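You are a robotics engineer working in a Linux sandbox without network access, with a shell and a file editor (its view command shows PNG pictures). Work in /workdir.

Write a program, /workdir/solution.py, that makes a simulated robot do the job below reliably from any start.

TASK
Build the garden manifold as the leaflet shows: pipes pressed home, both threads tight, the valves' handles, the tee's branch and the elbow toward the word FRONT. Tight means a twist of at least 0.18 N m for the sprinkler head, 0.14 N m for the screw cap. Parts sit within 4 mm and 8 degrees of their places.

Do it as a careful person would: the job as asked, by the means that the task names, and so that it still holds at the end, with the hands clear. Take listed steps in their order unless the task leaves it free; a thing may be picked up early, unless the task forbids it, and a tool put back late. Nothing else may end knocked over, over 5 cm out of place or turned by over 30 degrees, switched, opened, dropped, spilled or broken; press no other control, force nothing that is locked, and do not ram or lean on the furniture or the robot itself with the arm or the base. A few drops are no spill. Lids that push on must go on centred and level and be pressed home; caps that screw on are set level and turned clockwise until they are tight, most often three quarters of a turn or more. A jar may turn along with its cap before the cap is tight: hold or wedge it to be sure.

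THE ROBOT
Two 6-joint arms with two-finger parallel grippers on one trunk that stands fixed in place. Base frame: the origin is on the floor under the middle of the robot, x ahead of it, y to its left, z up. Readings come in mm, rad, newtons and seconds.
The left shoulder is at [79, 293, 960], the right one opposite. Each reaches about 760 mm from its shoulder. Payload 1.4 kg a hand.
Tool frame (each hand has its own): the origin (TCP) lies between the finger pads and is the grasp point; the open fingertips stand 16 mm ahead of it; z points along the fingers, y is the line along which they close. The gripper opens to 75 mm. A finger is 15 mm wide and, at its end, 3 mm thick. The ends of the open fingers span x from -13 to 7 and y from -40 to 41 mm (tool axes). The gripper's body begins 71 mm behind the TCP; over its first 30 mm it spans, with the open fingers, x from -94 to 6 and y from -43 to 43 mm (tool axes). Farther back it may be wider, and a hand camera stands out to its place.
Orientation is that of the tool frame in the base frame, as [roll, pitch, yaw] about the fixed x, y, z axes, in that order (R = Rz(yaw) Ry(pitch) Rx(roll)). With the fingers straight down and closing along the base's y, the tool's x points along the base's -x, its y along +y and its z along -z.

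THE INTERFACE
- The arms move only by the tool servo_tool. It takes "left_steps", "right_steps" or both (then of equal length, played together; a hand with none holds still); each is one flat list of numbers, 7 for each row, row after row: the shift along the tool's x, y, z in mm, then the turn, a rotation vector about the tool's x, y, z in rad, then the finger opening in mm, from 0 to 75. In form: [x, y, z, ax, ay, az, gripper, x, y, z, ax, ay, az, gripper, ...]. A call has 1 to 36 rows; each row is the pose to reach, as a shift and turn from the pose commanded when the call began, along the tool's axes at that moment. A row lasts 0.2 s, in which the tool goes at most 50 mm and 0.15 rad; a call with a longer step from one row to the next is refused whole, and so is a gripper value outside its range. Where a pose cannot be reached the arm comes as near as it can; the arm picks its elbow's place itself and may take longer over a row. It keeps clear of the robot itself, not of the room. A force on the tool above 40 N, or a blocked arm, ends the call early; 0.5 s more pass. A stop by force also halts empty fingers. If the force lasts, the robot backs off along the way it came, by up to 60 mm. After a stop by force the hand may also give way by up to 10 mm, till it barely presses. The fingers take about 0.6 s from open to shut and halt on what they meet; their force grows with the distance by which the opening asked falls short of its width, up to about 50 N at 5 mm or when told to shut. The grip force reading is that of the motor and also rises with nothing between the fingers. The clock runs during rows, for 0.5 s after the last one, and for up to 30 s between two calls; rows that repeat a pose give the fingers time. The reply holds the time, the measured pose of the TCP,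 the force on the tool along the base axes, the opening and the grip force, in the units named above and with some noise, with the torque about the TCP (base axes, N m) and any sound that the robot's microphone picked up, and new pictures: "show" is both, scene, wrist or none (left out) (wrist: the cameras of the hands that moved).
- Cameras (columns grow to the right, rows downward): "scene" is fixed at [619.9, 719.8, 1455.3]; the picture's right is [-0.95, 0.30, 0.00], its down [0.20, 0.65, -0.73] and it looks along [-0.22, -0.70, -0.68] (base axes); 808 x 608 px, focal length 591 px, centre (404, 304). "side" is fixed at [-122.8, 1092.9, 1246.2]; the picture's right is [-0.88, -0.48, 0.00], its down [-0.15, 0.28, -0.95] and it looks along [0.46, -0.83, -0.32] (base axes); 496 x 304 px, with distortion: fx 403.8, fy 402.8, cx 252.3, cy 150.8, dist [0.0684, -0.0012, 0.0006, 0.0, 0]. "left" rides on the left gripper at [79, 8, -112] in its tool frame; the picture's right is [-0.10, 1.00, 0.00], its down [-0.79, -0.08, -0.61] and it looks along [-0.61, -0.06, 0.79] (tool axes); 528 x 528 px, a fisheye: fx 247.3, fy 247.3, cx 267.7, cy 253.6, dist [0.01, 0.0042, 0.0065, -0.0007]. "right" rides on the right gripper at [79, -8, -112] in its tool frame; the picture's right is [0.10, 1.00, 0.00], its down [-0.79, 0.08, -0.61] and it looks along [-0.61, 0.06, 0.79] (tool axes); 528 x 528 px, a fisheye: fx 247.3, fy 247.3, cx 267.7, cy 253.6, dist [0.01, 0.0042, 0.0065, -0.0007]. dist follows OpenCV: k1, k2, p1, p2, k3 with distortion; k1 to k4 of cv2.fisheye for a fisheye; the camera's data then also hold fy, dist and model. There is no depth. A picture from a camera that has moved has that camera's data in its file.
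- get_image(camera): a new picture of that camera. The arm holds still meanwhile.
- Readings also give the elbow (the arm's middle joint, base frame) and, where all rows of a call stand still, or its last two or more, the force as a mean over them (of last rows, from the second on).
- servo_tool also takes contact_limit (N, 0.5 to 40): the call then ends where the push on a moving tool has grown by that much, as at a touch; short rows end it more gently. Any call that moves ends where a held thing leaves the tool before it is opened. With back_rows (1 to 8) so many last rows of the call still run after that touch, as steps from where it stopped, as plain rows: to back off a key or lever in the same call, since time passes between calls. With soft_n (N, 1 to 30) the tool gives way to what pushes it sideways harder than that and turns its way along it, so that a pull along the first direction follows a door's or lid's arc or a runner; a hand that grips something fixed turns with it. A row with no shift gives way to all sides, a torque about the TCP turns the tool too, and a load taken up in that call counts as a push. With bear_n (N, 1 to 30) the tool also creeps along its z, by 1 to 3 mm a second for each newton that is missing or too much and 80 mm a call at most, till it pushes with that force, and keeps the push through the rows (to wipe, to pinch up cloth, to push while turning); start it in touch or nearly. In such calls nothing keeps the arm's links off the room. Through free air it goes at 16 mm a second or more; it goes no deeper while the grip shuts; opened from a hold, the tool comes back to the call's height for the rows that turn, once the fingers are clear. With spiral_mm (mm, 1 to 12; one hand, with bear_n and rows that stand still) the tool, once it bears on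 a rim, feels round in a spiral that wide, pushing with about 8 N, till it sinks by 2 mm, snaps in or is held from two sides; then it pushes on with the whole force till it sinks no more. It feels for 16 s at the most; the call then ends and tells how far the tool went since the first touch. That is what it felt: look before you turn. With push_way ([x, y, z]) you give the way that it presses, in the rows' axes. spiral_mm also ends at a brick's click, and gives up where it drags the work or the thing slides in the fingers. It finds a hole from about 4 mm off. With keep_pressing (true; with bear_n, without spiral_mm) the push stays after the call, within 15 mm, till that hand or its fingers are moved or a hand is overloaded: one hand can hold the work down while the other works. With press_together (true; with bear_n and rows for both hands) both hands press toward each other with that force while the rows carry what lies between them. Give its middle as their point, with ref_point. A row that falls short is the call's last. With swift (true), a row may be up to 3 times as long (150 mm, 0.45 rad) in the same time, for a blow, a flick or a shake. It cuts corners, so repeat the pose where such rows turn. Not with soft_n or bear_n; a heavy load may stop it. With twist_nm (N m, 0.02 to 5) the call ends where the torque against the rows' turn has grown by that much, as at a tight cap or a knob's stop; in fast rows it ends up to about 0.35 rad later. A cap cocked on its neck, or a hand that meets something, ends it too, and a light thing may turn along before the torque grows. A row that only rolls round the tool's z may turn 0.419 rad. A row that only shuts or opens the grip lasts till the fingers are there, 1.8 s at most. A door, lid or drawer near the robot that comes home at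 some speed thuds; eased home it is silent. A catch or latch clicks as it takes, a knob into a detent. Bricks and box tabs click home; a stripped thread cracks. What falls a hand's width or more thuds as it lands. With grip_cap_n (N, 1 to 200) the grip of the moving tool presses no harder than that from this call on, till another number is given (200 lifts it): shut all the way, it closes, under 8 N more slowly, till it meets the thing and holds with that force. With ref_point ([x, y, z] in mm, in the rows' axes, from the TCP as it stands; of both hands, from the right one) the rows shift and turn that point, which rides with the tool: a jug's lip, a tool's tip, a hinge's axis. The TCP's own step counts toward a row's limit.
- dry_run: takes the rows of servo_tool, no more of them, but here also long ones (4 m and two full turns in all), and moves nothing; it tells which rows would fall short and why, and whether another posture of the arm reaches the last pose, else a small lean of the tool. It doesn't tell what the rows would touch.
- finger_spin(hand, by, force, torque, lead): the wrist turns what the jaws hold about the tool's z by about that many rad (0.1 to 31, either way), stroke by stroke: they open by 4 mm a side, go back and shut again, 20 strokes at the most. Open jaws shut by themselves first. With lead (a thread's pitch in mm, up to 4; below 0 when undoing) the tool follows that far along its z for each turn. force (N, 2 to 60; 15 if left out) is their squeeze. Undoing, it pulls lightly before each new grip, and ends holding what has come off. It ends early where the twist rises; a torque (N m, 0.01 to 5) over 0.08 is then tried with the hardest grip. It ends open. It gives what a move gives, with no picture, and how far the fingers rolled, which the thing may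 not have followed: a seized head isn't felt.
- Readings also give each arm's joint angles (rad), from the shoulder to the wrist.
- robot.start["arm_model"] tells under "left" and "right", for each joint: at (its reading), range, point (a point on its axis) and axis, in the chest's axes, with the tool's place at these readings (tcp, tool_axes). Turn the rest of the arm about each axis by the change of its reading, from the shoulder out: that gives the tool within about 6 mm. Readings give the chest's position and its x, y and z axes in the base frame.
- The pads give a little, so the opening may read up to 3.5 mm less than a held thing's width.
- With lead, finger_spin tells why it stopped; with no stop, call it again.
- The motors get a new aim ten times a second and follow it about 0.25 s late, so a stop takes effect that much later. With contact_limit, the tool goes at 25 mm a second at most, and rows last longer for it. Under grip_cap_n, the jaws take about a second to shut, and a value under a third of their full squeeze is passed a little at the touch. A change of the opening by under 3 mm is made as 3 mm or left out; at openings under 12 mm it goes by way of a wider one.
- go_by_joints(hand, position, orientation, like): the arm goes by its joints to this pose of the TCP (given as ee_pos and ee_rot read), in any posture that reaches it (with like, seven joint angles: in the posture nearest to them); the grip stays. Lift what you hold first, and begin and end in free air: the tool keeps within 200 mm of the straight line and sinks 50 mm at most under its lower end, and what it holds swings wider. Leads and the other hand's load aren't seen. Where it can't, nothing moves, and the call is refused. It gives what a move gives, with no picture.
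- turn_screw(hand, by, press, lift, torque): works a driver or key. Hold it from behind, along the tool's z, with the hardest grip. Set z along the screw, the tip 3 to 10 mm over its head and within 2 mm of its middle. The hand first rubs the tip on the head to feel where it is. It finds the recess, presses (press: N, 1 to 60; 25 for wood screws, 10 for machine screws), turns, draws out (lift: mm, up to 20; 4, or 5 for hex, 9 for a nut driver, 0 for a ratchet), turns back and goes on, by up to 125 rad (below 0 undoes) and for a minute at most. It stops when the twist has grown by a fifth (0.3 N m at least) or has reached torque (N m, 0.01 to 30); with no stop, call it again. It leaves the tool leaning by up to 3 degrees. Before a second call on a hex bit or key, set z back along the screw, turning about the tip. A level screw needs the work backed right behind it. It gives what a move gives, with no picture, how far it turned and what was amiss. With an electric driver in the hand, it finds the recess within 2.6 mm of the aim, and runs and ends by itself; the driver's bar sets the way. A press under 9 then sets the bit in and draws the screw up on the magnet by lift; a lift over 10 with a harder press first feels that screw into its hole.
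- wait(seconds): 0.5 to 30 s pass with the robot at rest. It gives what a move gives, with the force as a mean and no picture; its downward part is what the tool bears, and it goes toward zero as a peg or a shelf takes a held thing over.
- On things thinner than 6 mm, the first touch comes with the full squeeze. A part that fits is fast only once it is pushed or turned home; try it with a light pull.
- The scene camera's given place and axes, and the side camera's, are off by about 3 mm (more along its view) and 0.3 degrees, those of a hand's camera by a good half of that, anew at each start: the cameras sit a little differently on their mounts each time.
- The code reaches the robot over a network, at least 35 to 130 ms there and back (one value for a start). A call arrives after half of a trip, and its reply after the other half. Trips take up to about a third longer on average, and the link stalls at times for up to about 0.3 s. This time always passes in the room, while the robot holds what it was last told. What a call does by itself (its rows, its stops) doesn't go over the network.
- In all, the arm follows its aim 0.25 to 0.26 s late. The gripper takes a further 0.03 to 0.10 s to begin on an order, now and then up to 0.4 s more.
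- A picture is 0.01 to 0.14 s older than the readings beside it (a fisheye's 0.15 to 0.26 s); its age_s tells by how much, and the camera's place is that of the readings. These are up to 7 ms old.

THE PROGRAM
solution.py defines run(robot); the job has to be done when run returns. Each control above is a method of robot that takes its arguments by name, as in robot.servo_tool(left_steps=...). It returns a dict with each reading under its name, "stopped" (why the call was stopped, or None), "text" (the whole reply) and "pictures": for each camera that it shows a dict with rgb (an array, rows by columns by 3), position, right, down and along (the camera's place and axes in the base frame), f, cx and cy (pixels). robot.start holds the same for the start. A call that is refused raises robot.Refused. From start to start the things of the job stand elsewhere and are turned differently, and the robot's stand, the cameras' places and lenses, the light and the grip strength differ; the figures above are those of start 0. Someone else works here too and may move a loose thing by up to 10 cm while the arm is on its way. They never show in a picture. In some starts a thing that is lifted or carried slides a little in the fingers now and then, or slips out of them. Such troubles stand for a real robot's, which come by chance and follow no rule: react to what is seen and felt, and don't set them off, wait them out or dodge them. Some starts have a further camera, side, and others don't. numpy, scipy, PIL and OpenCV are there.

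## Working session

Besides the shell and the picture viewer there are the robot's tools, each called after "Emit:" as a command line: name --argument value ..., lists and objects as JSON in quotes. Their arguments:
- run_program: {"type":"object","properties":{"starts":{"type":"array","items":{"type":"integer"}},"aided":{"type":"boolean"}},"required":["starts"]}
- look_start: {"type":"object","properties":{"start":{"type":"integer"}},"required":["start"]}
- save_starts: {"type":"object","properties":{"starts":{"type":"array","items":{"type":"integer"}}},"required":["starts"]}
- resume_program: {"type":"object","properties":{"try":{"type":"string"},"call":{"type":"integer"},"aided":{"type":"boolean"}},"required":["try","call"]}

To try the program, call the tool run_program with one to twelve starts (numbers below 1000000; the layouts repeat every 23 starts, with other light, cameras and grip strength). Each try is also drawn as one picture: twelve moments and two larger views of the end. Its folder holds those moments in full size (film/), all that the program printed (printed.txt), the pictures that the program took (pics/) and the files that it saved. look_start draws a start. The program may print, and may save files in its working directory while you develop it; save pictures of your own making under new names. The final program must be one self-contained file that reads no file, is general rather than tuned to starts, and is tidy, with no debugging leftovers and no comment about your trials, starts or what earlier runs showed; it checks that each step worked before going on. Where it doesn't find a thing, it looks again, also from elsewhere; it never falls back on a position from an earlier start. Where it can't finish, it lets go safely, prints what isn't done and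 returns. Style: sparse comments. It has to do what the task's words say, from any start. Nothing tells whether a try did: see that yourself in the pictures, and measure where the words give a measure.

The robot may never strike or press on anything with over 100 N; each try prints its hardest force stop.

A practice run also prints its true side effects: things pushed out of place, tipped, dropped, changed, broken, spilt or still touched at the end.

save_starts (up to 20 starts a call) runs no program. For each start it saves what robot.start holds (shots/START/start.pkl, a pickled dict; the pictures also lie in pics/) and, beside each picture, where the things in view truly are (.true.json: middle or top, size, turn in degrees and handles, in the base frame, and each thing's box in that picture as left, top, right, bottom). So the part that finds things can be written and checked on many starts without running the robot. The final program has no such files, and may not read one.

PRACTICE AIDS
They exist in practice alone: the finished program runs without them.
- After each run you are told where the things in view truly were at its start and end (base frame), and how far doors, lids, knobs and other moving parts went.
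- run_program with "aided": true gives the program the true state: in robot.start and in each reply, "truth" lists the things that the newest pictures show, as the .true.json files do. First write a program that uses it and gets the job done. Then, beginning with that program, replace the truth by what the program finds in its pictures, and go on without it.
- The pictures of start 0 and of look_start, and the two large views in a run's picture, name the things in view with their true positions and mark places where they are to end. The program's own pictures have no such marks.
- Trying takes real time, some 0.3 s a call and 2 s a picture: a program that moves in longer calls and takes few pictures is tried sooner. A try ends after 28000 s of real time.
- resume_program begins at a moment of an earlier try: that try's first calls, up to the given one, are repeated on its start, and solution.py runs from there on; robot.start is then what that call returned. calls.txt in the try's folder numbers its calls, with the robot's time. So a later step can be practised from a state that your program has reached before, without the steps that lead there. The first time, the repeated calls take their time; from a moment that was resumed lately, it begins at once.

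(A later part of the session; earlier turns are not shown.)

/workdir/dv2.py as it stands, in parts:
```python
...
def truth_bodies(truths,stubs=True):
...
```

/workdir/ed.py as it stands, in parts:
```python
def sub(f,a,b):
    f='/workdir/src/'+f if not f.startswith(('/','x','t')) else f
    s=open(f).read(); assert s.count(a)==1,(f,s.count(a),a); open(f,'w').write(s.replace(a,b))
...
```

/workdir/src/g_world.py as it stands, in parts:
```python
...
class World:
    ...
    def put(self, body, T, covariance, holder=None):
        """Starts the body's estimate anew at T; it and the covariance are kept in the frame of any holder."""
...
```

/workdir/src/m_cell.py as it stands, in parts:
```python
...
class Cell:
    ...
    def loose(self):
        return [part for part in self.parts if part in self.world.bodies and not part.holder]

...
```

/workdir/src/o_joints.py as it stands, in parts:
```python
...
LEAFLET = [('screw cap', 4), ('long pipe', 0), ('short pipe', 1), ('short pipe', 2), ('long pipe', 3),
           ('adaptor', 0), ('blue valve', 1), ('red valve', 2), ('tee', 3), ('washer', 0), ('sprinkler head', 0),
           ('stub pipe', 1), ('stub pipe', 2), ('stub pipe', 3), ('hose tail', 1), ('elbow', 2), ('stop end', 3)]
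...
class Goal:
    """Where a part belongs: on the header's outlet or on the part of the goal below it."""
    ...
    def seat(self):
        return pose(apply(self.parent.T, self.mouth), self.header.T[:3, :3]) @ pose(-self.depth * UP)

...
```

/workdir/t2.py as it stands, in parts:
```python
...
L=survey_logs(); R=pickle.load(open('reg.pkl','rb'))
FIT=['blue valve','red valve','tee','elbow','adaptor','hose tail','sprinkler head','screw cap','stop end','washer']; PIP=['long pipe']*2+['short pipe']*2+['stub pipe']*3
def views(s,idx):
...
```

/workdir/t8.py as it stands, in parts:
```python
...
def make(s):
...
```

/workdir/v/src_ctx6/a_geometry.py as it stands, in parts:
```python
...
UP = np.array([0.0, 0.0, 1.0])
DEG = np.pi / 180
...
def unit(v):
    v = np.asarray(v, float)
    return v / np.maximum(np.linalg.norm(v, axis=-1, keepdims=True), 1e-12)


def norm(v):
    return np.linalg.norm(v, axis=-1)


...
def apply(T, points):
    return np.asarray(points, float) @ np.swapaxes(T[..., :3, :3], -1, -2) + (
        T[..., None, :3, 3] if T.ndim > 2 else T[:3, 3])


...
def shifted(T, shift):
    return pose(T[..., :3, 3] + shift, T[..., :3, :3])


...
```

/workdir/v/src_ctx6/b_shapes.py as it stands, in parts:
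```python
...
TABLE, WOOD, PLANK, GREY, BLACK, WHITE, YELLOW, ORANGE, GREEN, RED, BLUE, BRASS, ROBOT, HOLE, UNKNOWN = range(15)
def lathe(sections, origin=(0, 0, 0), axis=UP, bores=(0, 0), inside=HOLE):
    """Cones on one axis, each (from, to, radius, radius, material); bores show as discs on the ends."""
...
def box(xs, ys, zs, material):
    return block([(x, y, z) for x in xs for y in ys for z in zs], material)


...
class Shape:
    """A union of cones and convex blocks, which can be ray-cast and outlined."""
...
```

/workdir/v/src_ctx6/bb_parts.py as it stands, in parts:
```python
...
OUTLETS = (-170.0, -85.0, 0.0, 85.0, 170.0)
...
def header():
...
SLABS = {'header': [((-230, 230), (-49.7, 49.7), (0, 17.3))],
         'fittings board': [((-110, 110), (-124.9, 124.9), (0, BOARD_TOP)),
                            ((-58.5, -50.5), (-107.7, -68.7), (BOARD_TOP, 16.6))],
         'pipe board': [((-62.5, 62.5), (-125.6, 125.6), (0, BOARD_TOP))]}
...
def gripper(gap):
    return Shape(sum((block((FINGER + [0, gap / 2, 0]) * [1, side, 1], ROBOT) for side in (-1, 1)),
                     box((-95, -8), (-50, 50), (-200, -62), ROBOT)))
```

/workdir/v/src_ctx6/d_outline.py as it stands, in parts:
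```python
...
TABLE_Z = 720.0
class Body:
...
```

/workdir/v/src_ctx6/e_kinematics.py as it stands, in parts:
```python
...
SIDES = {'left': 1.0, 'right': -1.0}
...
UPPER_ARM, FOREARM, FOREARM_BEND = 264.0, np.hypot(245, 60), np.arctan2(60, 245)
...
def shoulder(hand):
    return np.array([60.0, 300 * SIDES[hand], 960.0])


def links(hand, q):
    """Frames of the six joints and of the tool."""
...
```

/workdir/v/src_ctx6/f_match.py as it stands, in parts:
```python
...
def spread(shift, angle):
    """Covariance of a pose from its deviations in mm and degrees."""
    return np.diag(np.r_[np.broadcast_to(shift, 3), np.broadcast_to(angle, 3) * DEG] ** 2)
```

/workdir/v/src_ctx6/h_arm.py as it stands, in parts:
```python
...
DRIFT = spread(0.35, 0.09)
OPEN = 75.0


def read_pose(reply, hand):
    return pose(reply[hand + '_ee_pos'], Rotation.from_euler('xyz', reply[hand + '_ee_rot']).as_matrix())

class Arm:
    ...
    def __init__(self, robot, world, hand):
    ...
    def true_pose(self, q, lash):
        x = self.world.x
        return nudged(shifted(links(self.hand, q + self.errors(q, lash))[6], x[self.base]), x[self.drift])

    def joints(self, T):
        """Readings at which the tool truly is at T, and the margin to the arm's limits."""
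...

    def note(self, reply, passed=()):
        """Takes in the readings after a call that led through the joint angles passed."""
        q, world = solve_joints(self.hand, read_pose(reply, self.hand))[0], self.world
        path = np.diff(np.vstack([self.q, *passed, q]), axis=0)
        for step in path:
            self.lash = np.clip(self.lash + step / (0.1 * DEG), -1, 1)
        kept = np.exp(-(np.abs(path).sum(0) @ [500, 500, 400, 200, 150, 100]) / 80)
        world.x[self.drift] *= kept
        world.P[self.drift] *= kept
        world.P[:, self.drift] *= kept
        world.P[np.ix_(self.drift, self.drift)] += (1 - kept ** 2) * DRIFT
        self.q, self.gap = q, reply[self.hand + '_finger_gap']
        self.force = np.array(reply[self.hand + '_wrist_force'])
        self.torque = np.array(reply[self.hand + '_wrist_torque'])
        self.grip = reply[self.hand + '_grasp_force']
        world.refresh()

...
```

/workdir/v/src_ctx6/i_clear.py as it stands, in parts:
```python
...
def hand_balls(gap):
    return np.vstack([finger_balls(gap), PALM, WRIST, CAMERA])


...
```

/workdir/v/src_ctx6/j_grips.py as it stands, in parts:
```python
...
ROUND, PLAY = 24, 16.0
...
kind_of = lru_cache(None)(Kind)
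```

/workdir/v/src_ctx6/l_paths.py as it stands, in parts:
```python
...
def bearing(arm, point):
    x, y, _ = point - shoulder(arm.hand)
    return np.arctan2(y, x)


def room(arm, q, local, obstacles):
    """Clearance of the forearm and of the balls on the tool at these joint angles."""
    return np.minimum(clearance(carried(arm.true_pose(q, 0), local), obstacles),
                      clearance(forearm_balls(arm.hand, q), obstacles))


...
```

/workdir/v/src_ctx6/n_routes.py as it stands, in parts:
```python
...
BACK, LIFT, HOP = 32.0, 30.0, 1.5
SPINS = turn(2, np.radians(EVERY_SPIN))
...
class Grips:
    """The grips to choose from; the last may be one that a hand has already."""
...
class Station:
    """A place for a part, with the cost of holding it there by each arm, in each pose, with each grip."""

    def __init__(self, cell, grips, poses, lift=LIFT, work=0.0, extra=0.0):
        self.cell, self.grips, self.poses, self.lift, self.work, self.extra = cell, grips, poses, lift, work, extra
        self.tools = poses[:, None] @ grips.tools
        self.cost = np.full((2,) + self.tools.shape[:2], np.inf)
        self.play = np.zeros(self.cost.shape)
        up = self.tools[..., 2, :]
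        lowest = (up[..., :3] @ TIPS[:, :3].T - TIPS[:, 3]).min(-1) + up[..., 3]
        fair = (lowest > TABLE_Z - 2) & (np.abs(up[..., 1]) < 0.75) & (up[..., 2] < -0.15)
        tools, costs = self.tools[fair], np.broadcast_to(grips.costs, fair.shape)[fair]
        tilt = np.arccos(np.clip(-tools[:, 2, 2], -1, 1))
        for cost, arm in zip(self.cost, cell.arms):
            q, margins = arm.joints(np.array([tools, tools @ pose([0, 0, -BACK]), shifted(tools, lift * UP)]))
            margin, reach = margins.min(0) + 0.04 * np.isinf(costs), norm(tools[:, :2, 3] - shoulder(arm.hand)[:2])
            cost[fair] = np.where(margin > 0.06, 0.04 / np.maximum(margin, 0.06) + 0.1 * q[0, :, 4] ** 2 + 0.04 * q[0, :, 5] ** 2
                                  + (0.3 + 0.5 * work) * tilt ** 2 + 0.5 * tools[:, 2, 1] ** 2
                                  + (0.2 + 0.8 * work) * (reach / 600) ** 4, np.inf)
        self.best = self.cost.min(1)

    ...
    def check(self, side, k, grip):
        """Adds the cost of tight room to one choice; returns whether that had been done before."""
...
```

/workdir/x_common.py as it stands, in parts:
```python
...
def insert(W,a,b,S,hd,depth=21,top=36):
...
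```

```bash
cd /workdir && cat src/k_find.py; cat go.sh mk.sh; cat trace.py; cat harness.py; cat t8.py; cat x9.py; cat ed.py
```

```text
# ---------------------------------------------------------------- finding things

BACKDROP = (WOOD, PLANK, UNKNOWN)
WAYS = 16


class Clues:
    """A picture's edges at half size, by their direction and by the material within; known things are left blank."""

    def __init__(self, view, known):
        self.view, self.made = view, {}
        image = cv2.GaussianBlur(np.log(view.rgb + 25), (0, 0), 0.8)
        gx, gy = cv2.Sobel(image, cv2.CV_32F, 1, 0) / 8, cv2.Sobel(image, cv2.CV_32F, 0, 1) / 8
        xx, xy, yy = dot(gx, gx), dot(gx, gy), dot(gy, gy)
        self.angles = np.arange(WAYS) * 2 * np.pi / WAYS
        self.energy = xx + yy + 1e-9
        self.edges = [np.float32(np.maximum(np.cos(2 * a) * (xx - yy) + np.sin(2 * a) * 2 * xy, 0) / self.energy) ** 2
                      for a in self.angles[:WAYS // 2]]
        grid = np.stack(np.meshgrid(*(np.arange(0, n, 2.0) for n in view.size)), -1)
        material = cast(known + view.hands, view.eye, view.rays(grid.reshape(-1, 2)))[2].reshape(grid.shape[:2])
        self.clear = view.inside(grid) & np.isin(material, BACKDROP)
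        self.colours = view.palette.index(view.rgb)

    def suits(self, material):
        return self.view.palette.table[:, material][self.colours]

    def patches(self, materials):
        """Where the colours suit one of the materials and an edge is near."""
        suits = cv2.blur(np.max([self.suits(m) for m in materials], 0) ** 0.5, (5, 5))
        return (suits * cv2.dilate(self.energy / (self.energy + 0.04 ** 2), np.ones((21, 21))))[::2, ::2]

    def maps(self, material):
        if material not in self.made:
            suits = self.suits(material)
            within, beyond, maps = 0.08 + 0.92 * suits ** 0.4, 0.3 + 0.7 * (1 - 0.8 * suits) ** 0.5, []
            sharp = self.energy / (self.energy + (0.02 if material == WHITE else 0.04) ** 2)
            for k, angle in enumerate(self.angles):
                step = np.round(2.3 * np.array([np.sin(angle), np.cos(angle)])).astype(int)
                edges = (sharp * self.edges[k % len(self.edges)]
                         * np.roll(within, step, (0, 1)) * np.roll(beyond, -step, (0, 1)))
                maps.append(cv2.blur(cv2.dilate(edges, np.ones((5, 5))), (5, 5))[::2, ::2])
            self.made[material] = (np.array(maps, np.float32) - 0.3) * self.clear
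        return self.made[material]


class Templates:
    """A thing's outline from all sides, as points, normals, materials and length."""
    COUNT, POINTS = 240, 56

    def __init__(self, name):
        self.shape, self.made = SHAPES[name], {}
        self.materials = sorted(set(self.shape.material) - {HOLE, UNKNOWN})
        k = np.arange(self.COUNT) + 0.5
        self.sides = turn(2, 2.39996 * k) @ turn(1, np.arccos(1 - 2 * k / self.COUNT))
        self.view = View(dict(right=(1, 0, 0), down=(0, -1, 0), along=-UP, position=220 * UP, f=300, cx=150, cy=150,
                              rgb=np.zeros((300, 300, 3))))

    def make(self, side):
        if side not in self.made:
            body = Body('', self.shape, inverse(self.sides[side]) @ pose(-self.shape.centre))
            outline = Outline(self.view, [body], [body], 2.0)
            outline.keep(outline.inner < HOLE)
            run = np.cumsum(outline.length)
            k = np.searchsorted(run, (np.arange(self.POINTS) + 0.5) / self.POINTS * run[-1])
            self.made[side] = np.c_[outline.local[k], outline.normals[k] @ [[1, 0, 0], [0, -1, 0]] @ body.T[:3, :3],
                                    np.searchsorted(self.materials, outline.inner[k]), np.full(len(k), run[-1])]
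        return self.made[side]

    def scores(self, clues, poses, shifts):
        """How well each pose, moved by each of its shifts, matches the picture's edges."""
        view, maps = clues.view, np.stack([clues.maps(m) for m in self.materials])
        eyes = apply(inverse(poses), view.eye[None])[:, 0] - self.shape.centre
        rows = np.array([self.make(side) for side in (eyes @ self.sides[:, :3, 2].T).argmax(1)])
        points = apply(poses, rows[..., :3])
        pixels = view.project(points)
        slopes = np.stack([view.project(points + axis) - pixels for axis in np.eye(3)], -1)
        normals = (slopes @ (rows[..., 3:6] @ np.swapaxes(poses[:, :3, :3], 1, 2))[..., None])[..., 0]
        way = np.round(np.arctan2(normals[..., 1], normals[..., 0]) * WAYS / (2 * np.pi)).astype(int) % WAYS
        index = (rows[..., 6].astype(int) * WAYS + way)[..., None].astype(np.int32)
        for axis, size in ((1, maps.shape[2]), (0, maps.shape[3])):
            place = np.float32(slopes[:, :, axis] / 2) @ np.float32(np.swapaxes(shifts, 1, 2))
            index = index * size + np.clip(place + np.float32(pixels[..., axis, None] / 2 + 0.5), 0, size - 1).astype(np.int32)
        return maps.ravel()[index].mean(1) * np.sqrt(rows[:, :1, 7])


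templates_of = lru_cache(None)(Templates)


def top_height(points, known):
    """Height of the table or board under each point."""
    height = np.full(points.shape[:-1], TABLE_Z)
    for body in known:
        for (x0, x1), (y0, y1), (_, z) in SLABS.get(body.name, ()):
            x, y = np.moveaxis((points[..., :2] - body.T[:2, 3]) @ body.T[:2, :2], -1, 0)
            height[(x > x0) & (x < x1) & (y > y0) & (y < y1)] = TABLE_Z + z
    return height


STEP, TILE = 3.0, 42.0


def guesses(name, clues, known, area, count):
    """The best matching poses of a part that rests within the area (two corners), found tile by tile."""
    templates, shape, poses = templates_of(name), SHAPES[name], []
    for T in resting(name, sum(RESTS[name], [])):
        order = HOLDS[name][0] if abs(T[2, 2]) > 0.99 else 1
        turns = 1 if order == ROUND else int(np.pi / order * norm(apply(T, shape.points)[:, :2]).max() / STEP) + 1
        poses += list(turn(2, np.arange(turns) * 2 * np.pi / order / turns) @ T)
    poses = np.array(poses)
    points, middles = apply(poses, shape.points), apply(poses, shape.centre[None])[:, 0, 2]
    levels = 8 * np.unique(np.round(middles / 8 + 0.5))[:, None, None] * UP
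    feet = np.take_along_axis(points, np.argsort(points[..., 2] + np.arange(points.shape[1]) % 4 * 6, 1)[:, :24, None], 1)
    tile = np.stack(np.meshgrid(*[np.arange(-TILE / 2, TILE / 2, STEP)] * 2, 0), -1).reshape(-1, 3)
    span = int((TILE + 2 * shape.radius) / 3) + 3
    around = 1.5 * np.stack(np.meshgrid(*[np.arange(-span, span + 1)] * 2, 0, indexing='ij'), -1).reshape(-1, 3)
    under = np.int32(np.round((tile[:, None] + feet[:, None])[..., :2] / 1.5) + span) @ np.int32([2 * span + 1, 1])
    patches, found = [c.patches(templates.materials) for c in clues], []
    for x, y in product(*(np.arange(low + TILE / 2, high + TILE / 2, TILE) for low, high in zip(*area))):
        middle, seen, votes = np.array([x, y, TABLE_Z]), [], 0
        for c, patch in zip(clues, patches):
            pixels = c.view.project(middle + tile + levels) / 2
            clear = sample(np.float32(c.clear), pixels)
            if clear.max() > 0.5 and norm(c.view.eye - middle) < 380:
                seen.append(c)
                votes = votes + clear * (sample(patch, pixels) - 0.25)
        if np.max(votes) > 0:
            lift = (top_height(middle + around, known)[under] - feet[:, None, :, 2]).max(-1) - TABLE_Z
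            shifts = tile + lift[..., None] * UP
            scores = sum(templates.scores(c, shifted(poses, middle), shifts) for c in seen) / np.sqrt(len(seen))
            found += [(scores[k].max(), shifted(poses[k], middle + shifts[k, scores[k].argmax()]))
                      for k in np.argsort(-scores.max(1))[:40]]
    chosen = []
    for _, T in sorted(found, key=lambda f: -f[0]):
        near = [U for U in chosen if norm(apply(T, shape.centre) - apply(U, shape.centre)) < 5 * STEP]
        if len(near) < 4 and all(likeness(name, T, U) < np.cos(25 * DEG) for U in near):
            chosen.append(T)
        if len(chosen) == count:
            break
    return chosen


def likeness(name, T, U):
    """Cosine of the angle by which two poses of a thing look different."""
    axis = T[:3, 2] @ U[:3, 2]
    if HOLDS[name][0] == 1:
        return min(axis, T[:3, 1] @ U[:3, 1])
    return abs(axis) if name in REVERSIBLE else axis


def refine(body, views, known, covariance):
    """Fits the body's pose to the edges in the pictures; covariance is that of its first guess, about its middle."""
    frame = pose(body.centre) @ pose(rotation=body.T[:3, :3])
    local, step, A = inverse(frame) @ body.T, np.zeros(6), about(body.centre)
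    for sigma in (3.0, 1.8, 1.1):
        outlines = [(view, Outline(view, [body], [body] + known + view.hands)) for view in views]
        matches = [Matches(view, outline, np.ceil(2 * sigma)) for view, outline in outlines if len(outline.owner)]
        for _ in range(3):
            H = np.linalg.inv(covariance)
            g = -H @ step
            for match in matches:
                pixels, rows = twist_rows(match.view, match.outline)
                way, trust = match.residuals(pixels, sigma)
                J, weights = rows @ A, trust * match.outline.length / 3 / sigma ** 2
                H, g = H + J.T @ (J * weights[:, None]), g + J.T @ (weights * way)
            step = step + np.linalg.solve(H, g)
            body.T = nudged(frame, step) @ local


def evidence(body, views, known):
    """How much the pictures speak for the body, by its outline and its colours, and that outline's length."""
    total = seen = 0.0
    for view in views:
        among = [body] + known + view.hands
        outline = Outline(view, [body], among)
        if not len(outline.owner):
            continue
        support, length = Matches(view, outline, 2).support(body)
        total, seen = total + (support - 0.2) * length, seen + length
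        grid = np.stack(np.meshgrid(*map(np.arange, outline.pixels.min(0), outline.pixels.max(0), [2, 2])), -1)
        grid = grid[view.inside(grid)]
        _, owner, material = cast(among, view.eye, view.rays(grid))
        suits = view.palette.suits(sample(view.rgb, grid), material) ** 0.3
        for m in set(material[owner == 0]) - {HOLE, UNKNOWN}:
            own = suits[(owner == 0) & (material == m)]
            total += 6 * np.sqrt(len(own)) * (min(own.mean(), 0.75) - 0.62)
    return total, seen


def overlap(body, other):
    """Share of the body that lies within the other; pegs, on which parts stand, don't count."""
    if norm(body.centre - other.centre) > body.shape.radius + other.shape.radius or other.name.endswith('board'):
        return 0.0
    return np.mean(other.shape.distances(apply(inverse(other.T) @ body.T, body.shape.core)).min(1) < 0)


# how far a thing may be from where it was guessed, and the handicap of a fit with that freedom
FREEDOMS = (spread((3, 3, 0.7), (1.5, 1.5, 10)), 0.0), (spread(3, 10), 0.04)


def find(names, views, known, area):
    """Looks for things of these names (one for each entry); returns those found, the surest first."""
    known, wanted, found, candidates = list(known), list(names), [], []

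    def judged(body, near, handicap):
        total, length = evidence(body, near, known)
        body.sureness = total / (length + 40)
        return total - handicap * length, body, near, handicap, len(found)

    clues = [Clues(view, known) for view in views]
    for name in dict.fromkeys(names):
        for T, (covariance, handicap) in product(guesses(name, clues, known, area, 8 + 4 * names.count(name)), FREEDOMS):
            body = Body(name, SHAPES[name], T)
            near = [view for view in views if view.may_show(body)]
            refine(body, near, known, covariance)
            candidates.append(judged(body, near, handicap))
    while candidates and wanted:
        candidates.sort(key=lambda c: c[0])
        _, body, near, handicap, among = candidates.pop()
        if body.name not in wanted or any(overlap(body, other) > 0.1 for other in known):
            continue
        if among < len(found):
            candidates.append(judged(body, near, handicap))
        else:
            found.append(body)
            known.append(body)
            wanted.remove(body.name)
    return found


def find_slab(name, view, area, height, tilt):
    """Finds a board or the header by its colour against the table; it may seem off by this height and tilt."""
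    (_, x), (_, y), (_, z) = SLABS[name][0]
    grid = np.stack(np.meshgrid(np.arange(-x - 21, x + 24, 6), np.arange(-y - 21, y + 24, 6), z / 2), -1).reshape(-1, 3)
    beyond = (np.abs(grid[:, :2]) - [x, y]).max(1)
    random = np.random.default_rng(0)
    chosen = random.permutation(np.flatnonzero(beyond > -24))[:500]
    grid, signs = grid[chosen], -np.sign(beyond[chosen])
    own = view.palette.suits(view.rgb, PLANK if name == 'header' else WOOD)
    mask = cv2.GaussianBlur(own ** 0.3 - view.palette.suits(view.rgb, TABLE) ** 0.3, (0, 0), 1.5)
    steps, results = np.array([15, 15, height, tilt * DEG, tilt * DEG, 10 * DEG]), []
    for yaw in (-150, -90, -30):
        tries = np.c_[random.uniform(*area, (2000, 2)), np.zeros((2000, 3)), random.normal(yaw, 25, 2000) * DEG]
        for k in range(18):
            poses = pose(tries[:, :3] + TABLE_Z * UP) @ turn(0, tries[:, 3]) @ turn(1, tries[:, 4]) @ turn(2, tries[:, 5])
            pixels = view.project(apply(poses, grid))
            scores = (sample(mask, pixels) * view.inside(pixels)) @ signs / len(signs)
            scores -= 0.002 * norm(tries[:, 2:5] / steps[2:5]) ** 2
            best = np.argsort(-scores)[:20]
            tries = np.repeat(tries[best], 15, 0) + random.normal(size=(300, 6)) * steps * 0.86 ** k
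        results.append((scores[best[0]], poses[best[0]]))
    score, T = max(results, key=lambda result: result[0])
    T = T @ turn(2, np.pi * (T[0, 1] < 0))
    bodies = [Body(name, SHAPES[name], T @ turn(2, angle)) for angle in (0, np.pi)[:1 + (name == 'header')]]
    for body in bodies:
        refine(body, [view], [], spread((5, 5, min(height, 5)), (min(tilt, 1.5), min(tilt, 1.5), 2)))
        body.sureness = score
    return max(bodies, key=lambda body: evidence(body, [view], [])[0])
#!/bin/bash
# go.sh [run call] [extra.py..]: traced solution.py, resumed if run and call are given
if [[ "$1" =~ ^[0-9] ]]; then echo "RESUME=('/workdir/runs/$1',$2)" > v/resume.py; shift 2; else echo "RESUME=()" > v/resume.py; fi
./mk.sh harness.py v/resume.py "$@" trace.py
#!/bin/bash
# mk.sh experiment.py : solution.py = src + experiment
cat src/*.py > solution.py; for f in "$@"; do echo >> solution.py; echo >> solution.py; cat $f >> solution.py; done
python -c "import ast;ast.parse(open('solution.py').read())"
import sys
NAMES={'manifold header':'header','threaded adaptor':'adaptor','rubber washer':'washer','blue-handled stop valve':'blue valve','red-handled stop valve':'red valve','banded tee':'tee','spout elbow':'elbow'}
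TR={'goal':None,'job':None,'tape':None,'part':None,'depth':0}
def _f(v,n=1): return '('+' '.join('%.*f'%(n,x) for x in v)+')'
def _truth(name,near=None):
    T=[t for t in TR['tape'].last.get('truth') or [] if NAMES.get(t['name'],t['name'])==name]
    if not T: return ''
    t=min(T,key=lambda t:norm(np.array(t['centre'])-near))
    return ' T%s t%s y%s'%(_f(np.array(t['centre'])-near),t['tilt'],t['yaw'])
def _wrap(cls,name,show=None):
    f=getattr(cls,name)
    def g(self,*a,**k):
        print('%s>%s #%d t=%.0f'%(' '*TR['depth'],name,TR['tape'].n,TR['tape'].last['clock']),show(self,*a,**k) if show else ''); TR['depth']+=1
        try: return f(self,*a,**k)
        except Trouble as e:
            if not hasattr(e,'told'): print('!!TROUBLE',name,TR['tape'].n,e); e.told=1
            raise
        finally: TR['depth']-=1
    setattr(cls,name,g)
def _set(key,v): TR[key]=v; return ''
def _how(c,part,st,side,k,g):
    T=st.poses[k]@st.grips.tools[g]; TR['part']=part
    return '%s %s at%s axis%s tilt%d reach%d grip%s cost%.1f play%d'%(part.name,'LR'[side],_f(st.poses[k][:3,3],0),_f(st.poses[k][:3,2]),np.degrees(np.arccos(-T[2,2])),norm(T[:2,3]-shoulder(c.arms[side].hand)[:2]),_f(st.grips.tools[g][:3,3],0),st.cost[side,k,g],st.play[side,k,g])
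_wrap(Job,'install',lambda s,g:_set('goal',g)+_set('job',s)+'== '+g.name)
_wrap(Job,'grab',_how); _wrap(Job,'set_down',_how)
for _n in ('find_boards','find_header','enter','press_home','screw_tight','drop_washer','regain','recover','seek','leave','regrip','withdraw'):
    if hasattr(Job,_n): _wrap(Job,_n)
_search=Job.search
def _s(self,parts,area):
    t=time.process_time(); print('>search',TR['tape'].n,[p.name for p in parts],np.array(area).round().tolist()); r=_search(self,parts,area)
    print('  searched %.0fs'%(time.process_time()-t),TR['tape'].n,'missing',[p.name for p in r],'; '.join('%s%s%s'%(p.name[:5],_f(p.centre,0),'' if p.T[2,2]>.99 else _f(p.T[:3,2])) for p in parts if p not in r)); return r
Job.search=_s
_find=find
def find(*a):
    r=_find(*a); print('   find',' '.join('%s%s%d'%(b.name[:5],_f(b.centre[:2],0),100*b.sureness) for b in r)); return r
_sure=Job.sureness
def _su(self,arm,b):
    r=_sure(self,arm,b); print('      sure %s %d'%(b.name,100*r)); return r
Job.sureness=_su
_send=Arm.send
def _sd(self,commands,passed=(),opening=None,look=False,**o):
    r=_send(self,commands,passed,opening,look,**o); tape=TR['tape']; fr=sys._getframe(1); names=[]
    while fr and len(names)<2:
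        if fr.f_code.co_name not in ('follow','go','move','hold','g','_sd','look','send'): names.append(fr.f_code.co_name+(str(fr.f_locals['force']) if fr.f_code.co_name=='pulse' else ''))
        fr=fr.f_back
    s='    %d%s %s g%.1f F%s Tz%.2f'%(tape.n,self.hand[0],'<'.join(names),self.gap,_f(self.force,0),self.torque[2]); p,g=TR['part'],TR['goal']
    if p is not None and g and p in self.world.bodies:
        m=g.miss(p)
        if norm(m)<60: s+=' miss'+_f(m)+' lean%.1f'%np.degrees(angle_between(p.T[:3,2],UP))+(' askew%.1f'%np.degrees(g.askew(p)) if HOLDS[p.name][0]==1 else '')
        if p.holder is self and look: s+=' hand'+_f(apply(inverse(self.T),p.centre))
        if look: s+=' s%d'%(100*self.support.get(p,(0,0))[0])+_truth(p.name,p.centre)
        if look and norm(m)<60: s+=' |%d'%(100*self.support.get(g.parent,(0,0))[0])+_truth('header',g.header.centre)
    if tape.last.get('heard'): s+=' HEARD %s'%tape.last['heard']
    if self.stopped: s+=' STOP '+str(self.stopped)[:110]
    print(s); return r
Arm.send=_sd
_obs=World.observe
def _ob(self,arm,view,*a,**k):
    r=_obs(self,arm,view,*a,**k); t=TR['tape']; t.log[t.n][3:]=[dict(hand=arm.hand,view=view.T,tool=arm.T,gap=arm.gap,white=arm.palette.white,bodies=[(b.name,b.T,b.holder is arm) for b in self.bodies])]; return r
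World.observe=_ob
def _snap(name):
    f=getattr(Job,name)
    def g(self,*a,**k): snapshot(self,'s%d.pkl'%TR['tape'].n); return f(self,*a,**k)
    setattr(Job,name,g)
for _n in ('advance','press_home','screw_tight','drop_washer'): _snap(_n)
if RESUME:
    def _init(self,robot):
        self.__dict__=restore('%s/s%d.pkl'%RESUME,robot).__dict__; TR['part']=next((p for p in self.parts if isinstance(p.holder,Arm)),None)
    Job.__init__=_init; Job.survey=lambda self:None
_build=Job.build
def _b(self):
    goals=self.goals; self.goals=goals[:globals().get('UPTO',99)]
    try: _build(self)
    finally: self.goals=goals; snapshot(self,'end.pkl')
Job.build=_b
_run=run
def run(robot):
    robot=TR['tape']=Tape(robot,*RESUME[1:]); out=sys.stdout; sys.stdout=open('out.txt','w',buffering=1); t=time.process_time()
    try: _run(robot)
    except TapeEnd: pass
    except Exception: traceback.print_exc(file=sys.stdout); print('CRASH',file=out)
    print('END calls',robot.n,'clock',robot.last['clock'],'cpu %.0f'%(time.process_time()-t)); sys.stdout=out; robot.save()
import pickle,hashlib,glob,os,time,traceback,sys
np.set_printoptions(precision=2,suppress=True,linewidth=170)
def _strip(r):
    r=dict(r)
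    if r.get('pictures'): r['pictures']={c:{**p,'rgb':hashlib.md5(np.ascontiguousarray(p['rgb']).tobytes()).hexdigest()} for c,p in r['pictures'].items()}
    return r
def load_tape(folder):
    log=pickle.load(open(folder+'/tape.pkl','rb'))
    if not os.path.exists(folder+'/hash.pkl'): pickle.dump({hashlib.md5(np.ascontiguousarray(cv2.imread(f)[:,:,::-1]).tobytes()).hexdigest():os.path.abspath(f) for f in glob.glob(folder+'/pics/*.png')},open(folder+'/hash.pkl','wb'))
    return log,pickle.load(open(folder+'/hash.pkl','rb'))
def _fill(r,files):
    r=dict(r)
    if r.get('pictures'): r['pictures']={c:{**p,'rgb':np.ascontiguousarray(cv2.imread(files[p['rgb']])[:,:,::-1])} for c,p in r['pictures'].items()}
    return r
class TapeEnd(BaseException): pass
class Tape:
    def __init__(self,robot,n=0):
        self.robot=robot; self.n=n; self.Refused=robot.Refused; self.start=self.last=robot.start; self.log={n:['start',{},_strip(robot.start)]}
    def __getattr__(self,name):
        if name.startswith('_'): raise AttributeError(name)
        def call(**args):
            self.n+=1
            try: r=getattr(self.robot,name)(**args)
            except self.Refused as x: self.log[self.n]=[name,args,str(x)]; raise
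            self.log[self.n]=[name,args,_strip(r)]; self.last=r; return r
        return call
    def save(self): pickle.dump(self.log,open('tape.pkl','wb'))
class _P(pickle.Pickler):
    def persistent_id(s,o):
        if isinstance(o,type) and globals().get(o.__name__) is o: return ('c',o.__name__)
        if isinstance(o,Shape):
            for n,v in SHAPES.items():
                if v is o: return ('s',n)
        if isinstance(o,Tape): return ('r',0)
        if isinstance(o,View): return ('v',0)
        if isinstance(o,Palette): return ('p',tuple(o.white))
def snapshot(job,f): _P(open(f,'wb')).dump(job)
def restore(f,robot=None):
    class U(pickle.Unpickler):
        def persistent_load(s,k): return {'c':lambda:globals()[k[1]],'s':lambda:SHAPES[k[1]],'r':lambda:robot,'v':lambda:None,'p':lambda:Palette(np.array(k[1]))}[k[0]]()
    return U(open(f,'rb')).load()
def said(r): return ' | '.join(l for l in r['text'].split('\n') if 'joints allow' not in l and not l.startswith(('left_','right_','clock','chest','truth','[','{',' ')))[:400]
from t2 import *
class FakeRobot:
    def __init__(s,st): s.start=st
def make(s):
    st=pickle.load(open(f'shots/{s%23}/start.pkl','rb')); c=Cell(FakeRobot(st)); B=truth_bodies([l['truth'] for l in L[s]]); known=[b for b in B if b.name in SLABS]
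    for b in known: c.world.put(c.slabs[b.name],b.T,spread(1,1))
    left,right=c.slabs['pipe board'].T[:3,3],c.slabs['fittings board'].T[:3,3]; c.zones=surroundings(left,right)
    c.table=np.array([[(left[0]+right[0])/2-168,right[1]-185],[(left[0]+right[0])/2+160,left[1]+190]])
    c.spots=[np.array([x,y,TABLE_Z]) for x in c.table[0,0]+np.array([45,85,130]) for y in range(-140,211,70)]
    f=f'v/found{s}.pkl'
    if not os.path.exists(f):
        F=[]
        for side in (0,1):
            p=c.slabs[['pipe board','fittings board'][side]].T[:2,3]; F+=find(FIT if side else PIP,views(s,[side,2+side,4+side,6+side]),known,(p-[190,190],p+[190,220]))
        pickle.dump([(b.name,b.T,b.sureness) for b in F],open(f,'wb'))
    for n,T,su in pickle.load(open(f,'rb')):
        p=next(p for p in c.parts if p.name==n and p not in c.world.bodies); u=min([u for u in B if u.name==n],key=lambda u:norm(u.T[:3,3]-T[:3,3]))
        if n in('adaptor','stop end') and (norm(u.centre-apply(T,u.shape.centre))>5 or abs(u.T[2,2]-T[2,2])>.3): T=u.T
        c.world.put(p,T,spread(1,1))
    return c
def describe(c,route):
    o=[]
    for st,(side,k,g) in route:
        T=st.tools[k,g]; P=st.poses[k]; o.append('%s%d'%('LR'[side],np.degrees(np.arccos(-T[2,2])))+('@%d'%norm(T[:2,3]-shoulder(c.arms[side].hand)[:2]) if st.work else '')+('' if P[2,2]>.98 else '_')+('y%d'%(k*15) if st.work and k and HOLDS[st.grips.part.name][0]==1 else ''))
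    return ' '.join(o)
if __name__=='__main__':
  for s in map(int,sys.argv[1].split(',')):
    if s not in L: continue
    c=make(s); tops={}; out=[]; t=time.time()
    for n,o in LEAFLET:
        g=Goal(c.header,n,o,tops.get(o)); P=[(plan(c,p,g),p) for p in c.loose() if p.name==n]; (cost,route),p=min(P,key=lambda x:x[0][0])
        out.append('%s %.1f %s'%(n[:4],cost,describe(c,route)) if cost>float(sys.argv[2]) else ''); c.world.put(p,g.seat(),spread(1,1),g.parent)
        if n!='washer': tops[o]=p
    print(s%23,'%.0fs'%(time.time()-t),'; '.join(x for x in out if x),flush=True)
def _go(self):
    goal=self.goals[5]; TR['goal']=goal; part=goal.part
    self.regrip(goal,-53*DEG); arm=part.holder; arm.sounds=''
    def lift(h): arm.touch(goal.on_axis(part,h)@inverse(part.T)@arm.T)
    for target in (-53,0):
        lift(-12); self.turn_part(goal,target*DEG-goal.askew(part)); self.sink(goal); arm.pulse(arm.q,26); self.review(arm,goal)
        if 'snap' in arm.sounds: break
    self.leave(goal,-goal.depth)
    for k in (10,13,8,9):
        goal=self.goals[k]
        self.install(goal); goal.done=True
Job.build=_go
_ph=Job.press_home
def _ph2(self,goal):
    try: _ph(self,goal)
    except Trouble as e:
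        if 'snap' not in str(e): raise
        print('NOT SNAPPED',goal.name)
Job.press_home=_ph2
def _press(self,goal):
    arm=goal.part.holder; q=arm.q
    for force in (16,22,28):
        if 'snap' in arm.sounds or not arm.pulse(q,force): break
    print('SNAP' if 'snap' in arm.sounds else 'NO SNAP'); return True
Job.press=_press
def sub(f,a,b):
    f='/workdir/src/'+f if not f.startswith(('/','x','t')) else f
    s=open(f).read(); assert s.count(a)==1,(f,s.count(a),a); open(f,'w').write(s.replace(a,b))
def between(f,a,b,new):
    f='/workdir/src/'+f if not f.startswith(('/','x','t')) else f
    s=open(f).read(); i=s.index(a); j=s.index(b,i+1) if b else len(s); open(f,'w').write(s[:i]+new+s[j:])
```

```bash
cd /workdir && cp -r src v/src_ctx7 && cat > /tmp/e1.py <<'EOF'
from ed import *
sub('h_arm.py','''OPEN = 75.0
''','''OPEN = 75.0
# the forearm, the wrist and the camera, each in the frame of its link
LIMBS = {2: Shape(lathe([(0, FOREARM, 45, 45, ROBOT)], axis=unit((-60, 0, 245)))),
         3: Shape(lathe([(-100, 40, 42, 42, ROBOT)])), 6: Shape(box((-8, 105), (-26, 26), (-142, -90), ROBOT))}
''')
sub('h_arm.py','''    def note(self, reply''','''    def bulk(self, q, gap):
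        """The arm as an obstacle to the other one."""
        frames = links(self.hand, q)[:6] + [self.true_pose(q, 0)]
        return [Body('arm', shape, frames[k]) for k, shape in [*LIMBS.items(), (6, gripper(round(gap)))]]

    def note(self, reply''')
sub('n_routes.py','''def __init__(self, cell, grips, poses, lift=LIFT, work=0.0, extra=0.0):''','''def __init__(self, cell, grips, poses, lift=LIFT, work=0.0, extra=0.0, tilts=(0, 81)):''')
sub('n_routes.py','''        fair = (lowest > TABLE_Z - 2) & (np.abs(up[..., 1]) < 0.75) & (up[..., 2] < -0.15)
        tools, costs = self.tools[fair], np.broadcast_to(grips.costs, fair.shape)[fair]
        tilt = np.arccos(np.clip(-tools[:, 2, 2], -1, 1))
''','''        tilt = np.arccos(np.clip(-up[..., 2], -1, 1))
        fair = (lowest > TABLE_Z - 2) & (np.abs(up[..., 1]) < 0.75) & (tilt < tilts[1] * DEG)
        tools, costs, tilt = self.tools[fair], np.broadcast_to(grips.costs, fair.shape)[fair], tilt[fair] - tilts[0] * DEG
''')
EOF
python /tmp/e1.py && head -30 t2.py && cat > t13.py <<'EOF'
from t8 import *
def built(s,upto=11):
    c=make(s); tops={}; G=[]
    for n,o in LEAFLET[:upto]:
        g=Goal(c.header,n,o,tops.get(o)); p=next(p for p in c.loose() if p.name==n)
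        c.world.put(p,g.seat() if n!='sprinkler head' else shifted(g.seat(),4*UP),spread(1,1),g.parent); g.part=p; G.append(g)
        if n!='washer': tops[o]=p,; tops[o]=g
    return c,G
if __name__=='__main__':
  for s in map(int,sys.argv[1].split(',')):
    if s not in L: continue
    c,G=built(s); part=G[10].part; below=G[10].parent
    holds=Station(c,Grips(below),below.T@kind_of('adaptor').alike,0,tilts=(90,115))
    turns=Station(c,Grips(part),part.T@SPINS,0,0.5)
    t=time.time()
    for ch in zip(*np.nonzero(np.isfinite(holds.cost))): holds.check(*ch)
    for ch in zip(*np.nonzero(np.isfinite(turns.cost))): turns.check(*ch)
    print(s%23,below.T[:3,3].round(),'yaw',round(np.degrees(np.arctan2(c.header.T[1,0],c.header.T[0,0]))),np.isfinite(holds.cost).sum((1,2)),np.isfinite(turns.cost).sum((1,2)),'%.1fs'%(time.time()-t))
    res=[]
    for side,k,g in zip(*np.nonzero(np.isfinite(holds.cost))):
        arm,oth=c.arms[side],c.arms[1-side]; T=holds.tools[k,g]; bulk=arm.bulk(arm.joints(T)[0],27)
        cost=turns.cost[1-side].copy(); ok=np.isfinite(cost)
        if not ok.any(): continue
        gaps=room(oth,oth.joints(turns.tools[ok])[0],hand_balls(32+PLAY)[::3] if 0 else hand_balls(32+PLAY),bulk)
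        cost[ok]+=np.where(gaps>4,0.8*np.exp(-gaps/5),np.inf); gp=np.zeros(cost.shape); gp[ok]=gaps
        gain=1-0.3*(cost+turns.grips.costs); sums=np.cumsum([np.roll(gain,n,0) for n in range(12)],0)
        n,kk,gg=np.unravel_index(sums.argmax(),sums.shape)
        if np.isfinite(sums.max()):
            U=turns.tools[kk,gg]
            res.append((sums.max()-2*holds.cost[side,k,g],'hold %s tilt%d cam%s head%d(b%d) cost%.1f | sweep %d tilt%d cam%s gap%.0f'%('LR'[side],np.degrees(np.arccos(-T[2,2])),'up' if T[2,0]>0 else 'dn',np.degrees(np.arctan2(T[1,2],T[0,2])),np.degrees(bearing(arm,T[:3,3])),holds.cost[side,k,g],n*15,np.degrees(np.arccos(-U[2,2])),'up' if U[2,0]>0 else 'dn',min(gp[kk-b,gg] for b in range(n+1)))))
    for r in sorted(res)[::-1][:2]: print('    %.1f %s'%r,flush=True)
    print('    n',len(res),'%.0fs'%(time.time()-t))
EOF
export OMP_NUM_THREADS=1 OPENBLAS_NUM_THREADS=1; (python t13.py 46,47,48,49,50 > o1.txt 2>&1 &  python t13.py 51,52,53,54,55 > o2.txt 2>&1; wait); cat o1.txt o2.txt
```

```text
from dv2 import *
L=survey_logs(); R=pickle.load(open('reg.pkl','rb'))
FIT=['blue valve','red valve','tee','elbow','adaptor','hose tail','sprinkler head','screw cap','stop end','washer']; PIP=['long pipe']*2+['short pipe']*2+['stub pipe']*3
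def views(s,idx):
    V=[]; pal=None
    for i in idx:
        l=L[s][i]; v=View(l['pic']); v.T=R[s,i][0]; v.hands=[Body('hand',gripper(75),R[s,i][1])]; v.palette=pal=pal or Palette(table_white(v)); V.append(v)
    return V
def test(s,side,show=False):
    B=truth_bodies([l['truth'] for l in L[s]]); known=[b for b in B if b.name in SLABS]
    bd=[b for b in known if b.name==('fittings board' if side else 'pipe board')][0]
    V=views(s,[side,2+side,4+side,6+side]); c=bd.T[:2,3]; t=time.time()
    F=find(FIT if side else PIP,V,known,(c-[190,190],c+[190,220])); out=[]
    for b,e in F:
        T=[u for u in B if u.name==b.name]; u=min(T,key=lambda u:norm(u.centre-b.centre)); d=norm(u.centre-b.centre); tilt=np.degrees(np.arccos(b.T[2,2])); tt=u.t['tilt'] if u.t else 0
        if b.name in REVERSIBLE: tilt=min(tilt,180-tilt)
        dy=np.degrees(angle_between(b.T[:3,1],u.T[:3,1])) if HOLDS[b.name][0]==1 and tt<6 else 0
        bad=d>4 or abs(tilt-tt)>8 or dy>10
        out.append('%s %d'%(b.name[:5],e)+(' [d%.0f t%.0f/%d y%.0f]'%(d,tilt,tt,dy) if bad else ''))
    print(s,s%23,'%.0fs'%(time.time()-t),'; '.join(out),flush=True)
    if show:
        A=[b for b,e in F]; cv2.imwrite('v/a.png',np.vstack([np.hstack([draw(v,Outline(v,A,A+known+v.hands))[:640,130:930] for v in V[k:k+2]]) for k in (0,2)]))
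if __name__=='__main__':
    for s in (sorted(L) if sys.argv[1]=='all' else map(int,sys.argv[1].split(','))):
        for side in map(int,sys.argv[2]): test(s,side,len(sys.argv)>3)
0 [564. 218. 864.] yaw -90 [58  0] [182  14] 2.2s
    -0.6 hold L tilt67 camup head-75(b-8) cost0.7 | sweep 45 tilt75 camdn gap9
    -0.6 hold L tilt74 camup head-75(b-8) cost0.8 | sweep 45 tilt75 camdn gap14
    n 2 3s
1 [515. 233. 864.] yaw -96 [88  2] [262  18] 3.2s
    -0.2 hold L tilt67 camup head-81(b-7) cost0.6 | sweep 45 tilt75 camdn gap9
    -0.4 hold L tilt74 camup head-81(b-7) cost0.8 | sweep 45 tilt75 camdn gap13
    n 2 4s
2 [470.  75. 864.] yaw -92 [63 28] [250 109] 3.5s
    3.8 hold L tilt74 camup head-92(b-28) cost0.8 | sweep 105 tilt45 camdn gap8
    2.5 hold L tilt67 camup head-92(b-28) cost0.7 | sweep 75 tilt45 camdn gap8
    n 3 9s
3 [525. 181. 864.] yaw -93 [70 14] [228  32] 2.9s
    0.3 hold R tilt97 camdn head-3(b46) cost1.0 | sweep 30 tilt14 camdn gap6
    0.2 hold L tilt67 camup head-78(b-13) cost0.7 | sweep 45 tilt59 camdn gap7
    n 6 6s
4 [536. 223. 864.] yaw -91 [67  2] [210  18] 2.4s
    -0.3 hold L tilt67 camup head-76(b-8) cost0.7 | sweep 45 tilt75 camdn gap9
    -0.4 hold L tilt74 camup head-76(b-8) cost0.7 | sweep 45 tilt75 camdn gap13
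    n 3 3s
5 [ 468. -213.  864.] yaw 110 [ 4 98] [ 32 329] 3.9s
    0.5 hold R tilt67 camup head79(b11) cost0.6 | sweep 45 tilt59 camdn gap7
    0.4 hold R tilt74 camup head79(b11) cost0.7 | sweep 45 tilt59 camdn gap11
    n 18 6s
6 [406. 126. 864.] yaw -86 [101  27] [371 119] 4.4s
    4.5 hold L tilt74 camup head-101(b-25) cost0.8 | sweep 120 tilt45 camdn gap8
    4.1 hold L tilt74 camup head-86(b-25) cost0.7 | sweep 105 tilt37 camdn gap8
    n 10 13s
7 [441. 291. 864.] yaw -90 [103   2] [366  16] 3.7s
    -0.2 hold L tilt67 camup head-75(b0) cost0.6 | sweep 30 tilt67 camdn gap10
    -0.3 hold L tilt67 camup head-60(b0) cost0.6 | sweep 30 tilt67 camdn gap8
    n 4 5s
8 [524. 284. 864.] yaw -95 [90  0] [242   4] 2.8s
    -1.1 hold L tilt67 camup head-65(b-1) cost0.7 | sweep 15 tilt75 camdn gap9
    -1.2 hold L tilt74 camup head-65(b-1) cost0.8 | sweep 15 tilt75 camdn gap14
    n 2 3s
9 [508. 133. 864.] yaw -93 [70 20] [240  51] 2.9s
    1.3 hold L tilt74 camup head-93(b-19) cost0.8 | sweep 60 tilt45 camdn gap13
    1.2 hold L tilt67 camup head-93(b-19) cost0.6 | sweep 60 tilt59 camdn gap7
    n 4 6s
```

```bash
cd /workdir && ls runs | tail -12; ls runs/026*; grep -il "side effect\|out of place" -r runs/026* runs/025* 2>/dev/null | head; tail -5 runs/026*/printed.txt; tail -3 runs/026*/calls.txt | cut -c1-300
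```

```text
020_start55
020_start60
021_start55
021_start60
022_start55
022_start60
022_start63
022_start68
023_start63
024_start63
025_start63
026_start63
calls.txt
end.pkl
film
film.png
hash.pkl
out.txt
pics
printed.txt
s176.pkl
s184.pkl
s189.pkl
s195.pkl
s205.pkl
s212.pkl
s219.pkl
s228.pkl
s232.pkl
s241.pkl
s248.pkl
s253.pkl
s262.pkl
s316.pkl
s385.pkl
s386.pkl
s417.pkl
s445.pkl
s471.pkl
solution.py
tape.pkl
498 1461.7 s servo_tool
499 1470.1 s servo_tool
500 1478.3 s servo_tool
```

```bash
cd /workdir && cat > /tmp/l.py <<'EOF'
import sys; sys.path.insert(0,'/workdir')
from t2 import *
for s in sorted(L):
    B={b.name:b for b in truth_bodies([l['truth'] for l in L[s]]) if b.name in SLABS}
    h=B['header']; o=apply(h.T,[OUTLETS[0],0,0]); y=lambda b:round(np.degrees(np.arctan2(b.T[1,0],b.T[0,0])))
    print(s%23,'H',h.T[:2,3].round(),y(h),'o0',o[:2].round(),'far',round(max(norm(o[:2]-shoulder(a)[:2]) for a in SIDES)),'P',B['pipe board'].T[:2,3].round(),y(B['pipe board']),'F',B['fittings board'].T[:2,3].round(),y(B['fittings board']))
EOF
python /tmp/l.py
```

```text
10 H [520. -40.] -90 o0 [520. 130.] far 630 P [477. 282.] -90 F [ 465. -411.] -90
15 H [381.  65.] 113 o0 [447. -91.] far 551 P [421. 385.] -86 F [ 415. -311.] -90
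0 H [564.  48.] -90 o0 [564. 218.] far 723 P [499. 382.] -92 F [ 515. -311.] -90
1 H [497.  64.] -96 o0 [515. 233.] far 701 P [465. 380.] -90 F [ 465. -310.] -90
2 H [464. -95.] -92 o0 [470.  75.] far 556 P [406. 228.] -89 F [ 415. -461.] -90
3 H [516.  11.] -93 o0 [525. 181.] far 669 P [477. 337.] -84 F [ 465. -361.] -90
4 H [533.  53.] -91 o0 [536. 223.] far 707 P [517. 386.] -90 F [ 515. -311.] -90
5 H [410. -53.] 110 o0 [ 468. -213.] far 655 P [441. 280.] -81 F [ 415. -411.] -90
6 H [418. -44.] -86 o0 [406. 126.] far 549 P [401. 280.] -89 F [ 415. -411.] -90
7 H [441. 121.] -90 o0 [441. 291.] far 703 P [426. 441.] -91 F [ 415. -260.] -90
8 H [509. 115.] -95 o0 [524. 284.] far 746 P [450. 428.] -90 F [ 465. -261.] -90
9 H [499. -37.] -93 o0 [508. 133.] far 623 P [465. 280.] -90 F [ 465. -411.] -90
10 H [520. -40.] -90 o0 [520. 130.] far 630 P [477. 282.] -90 F [ 465. -411.] -90
11 H [573.   5.] -88 o0 [567. 175.] far 695 P [518. 337.] -94 F [ 515. -361.] -90
12 H [450. -44.] -97 o0 [471. 125.] far 591 P [430. 292.] -88 F [ 415. -411.] -90
13 H [530. 102.] -90 o0 [530. 272.] far 740 P [468. 431.] -84 F [ 465. -260.] -90
14 H [520. -40.] -90 o0 [520. 130.] far 630 P [450. 283.] -84 F [ 465. -411.] -90
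16 H [570.  10.] -90 o0 [570. 180.] far 700 P [498. 338.] -87 F [ 515. -361.] -90
17 H [418. -41.] -84 o0 [400. 128.] far 547 P [431. 295.] -89 F [ 415. -412.] -94
18 H [540.  16.] -90 o0 [540. 186.] far 683 P [515. 330.] -90 F [ 515. -361.] -90
19 H [451. -87.] -84 o0 [433.  82.] far 534 P [415. 230.] -90 F [ 415. -461.] -90
20 H [497.  10.] -88 o0 [491. 180.] far 645 P [466. 327.] -92 F [ 465. -361.] -90
21 H [449. -43.] -84 o0 [431. 126.] far 565 P [418. 287.] -84 F [ 415. -411.] -90
22 H [506.   5.] -84 o0 [488. 174.] far 639 P [464. 336.] -97 F [ 465. -361.] -90
```

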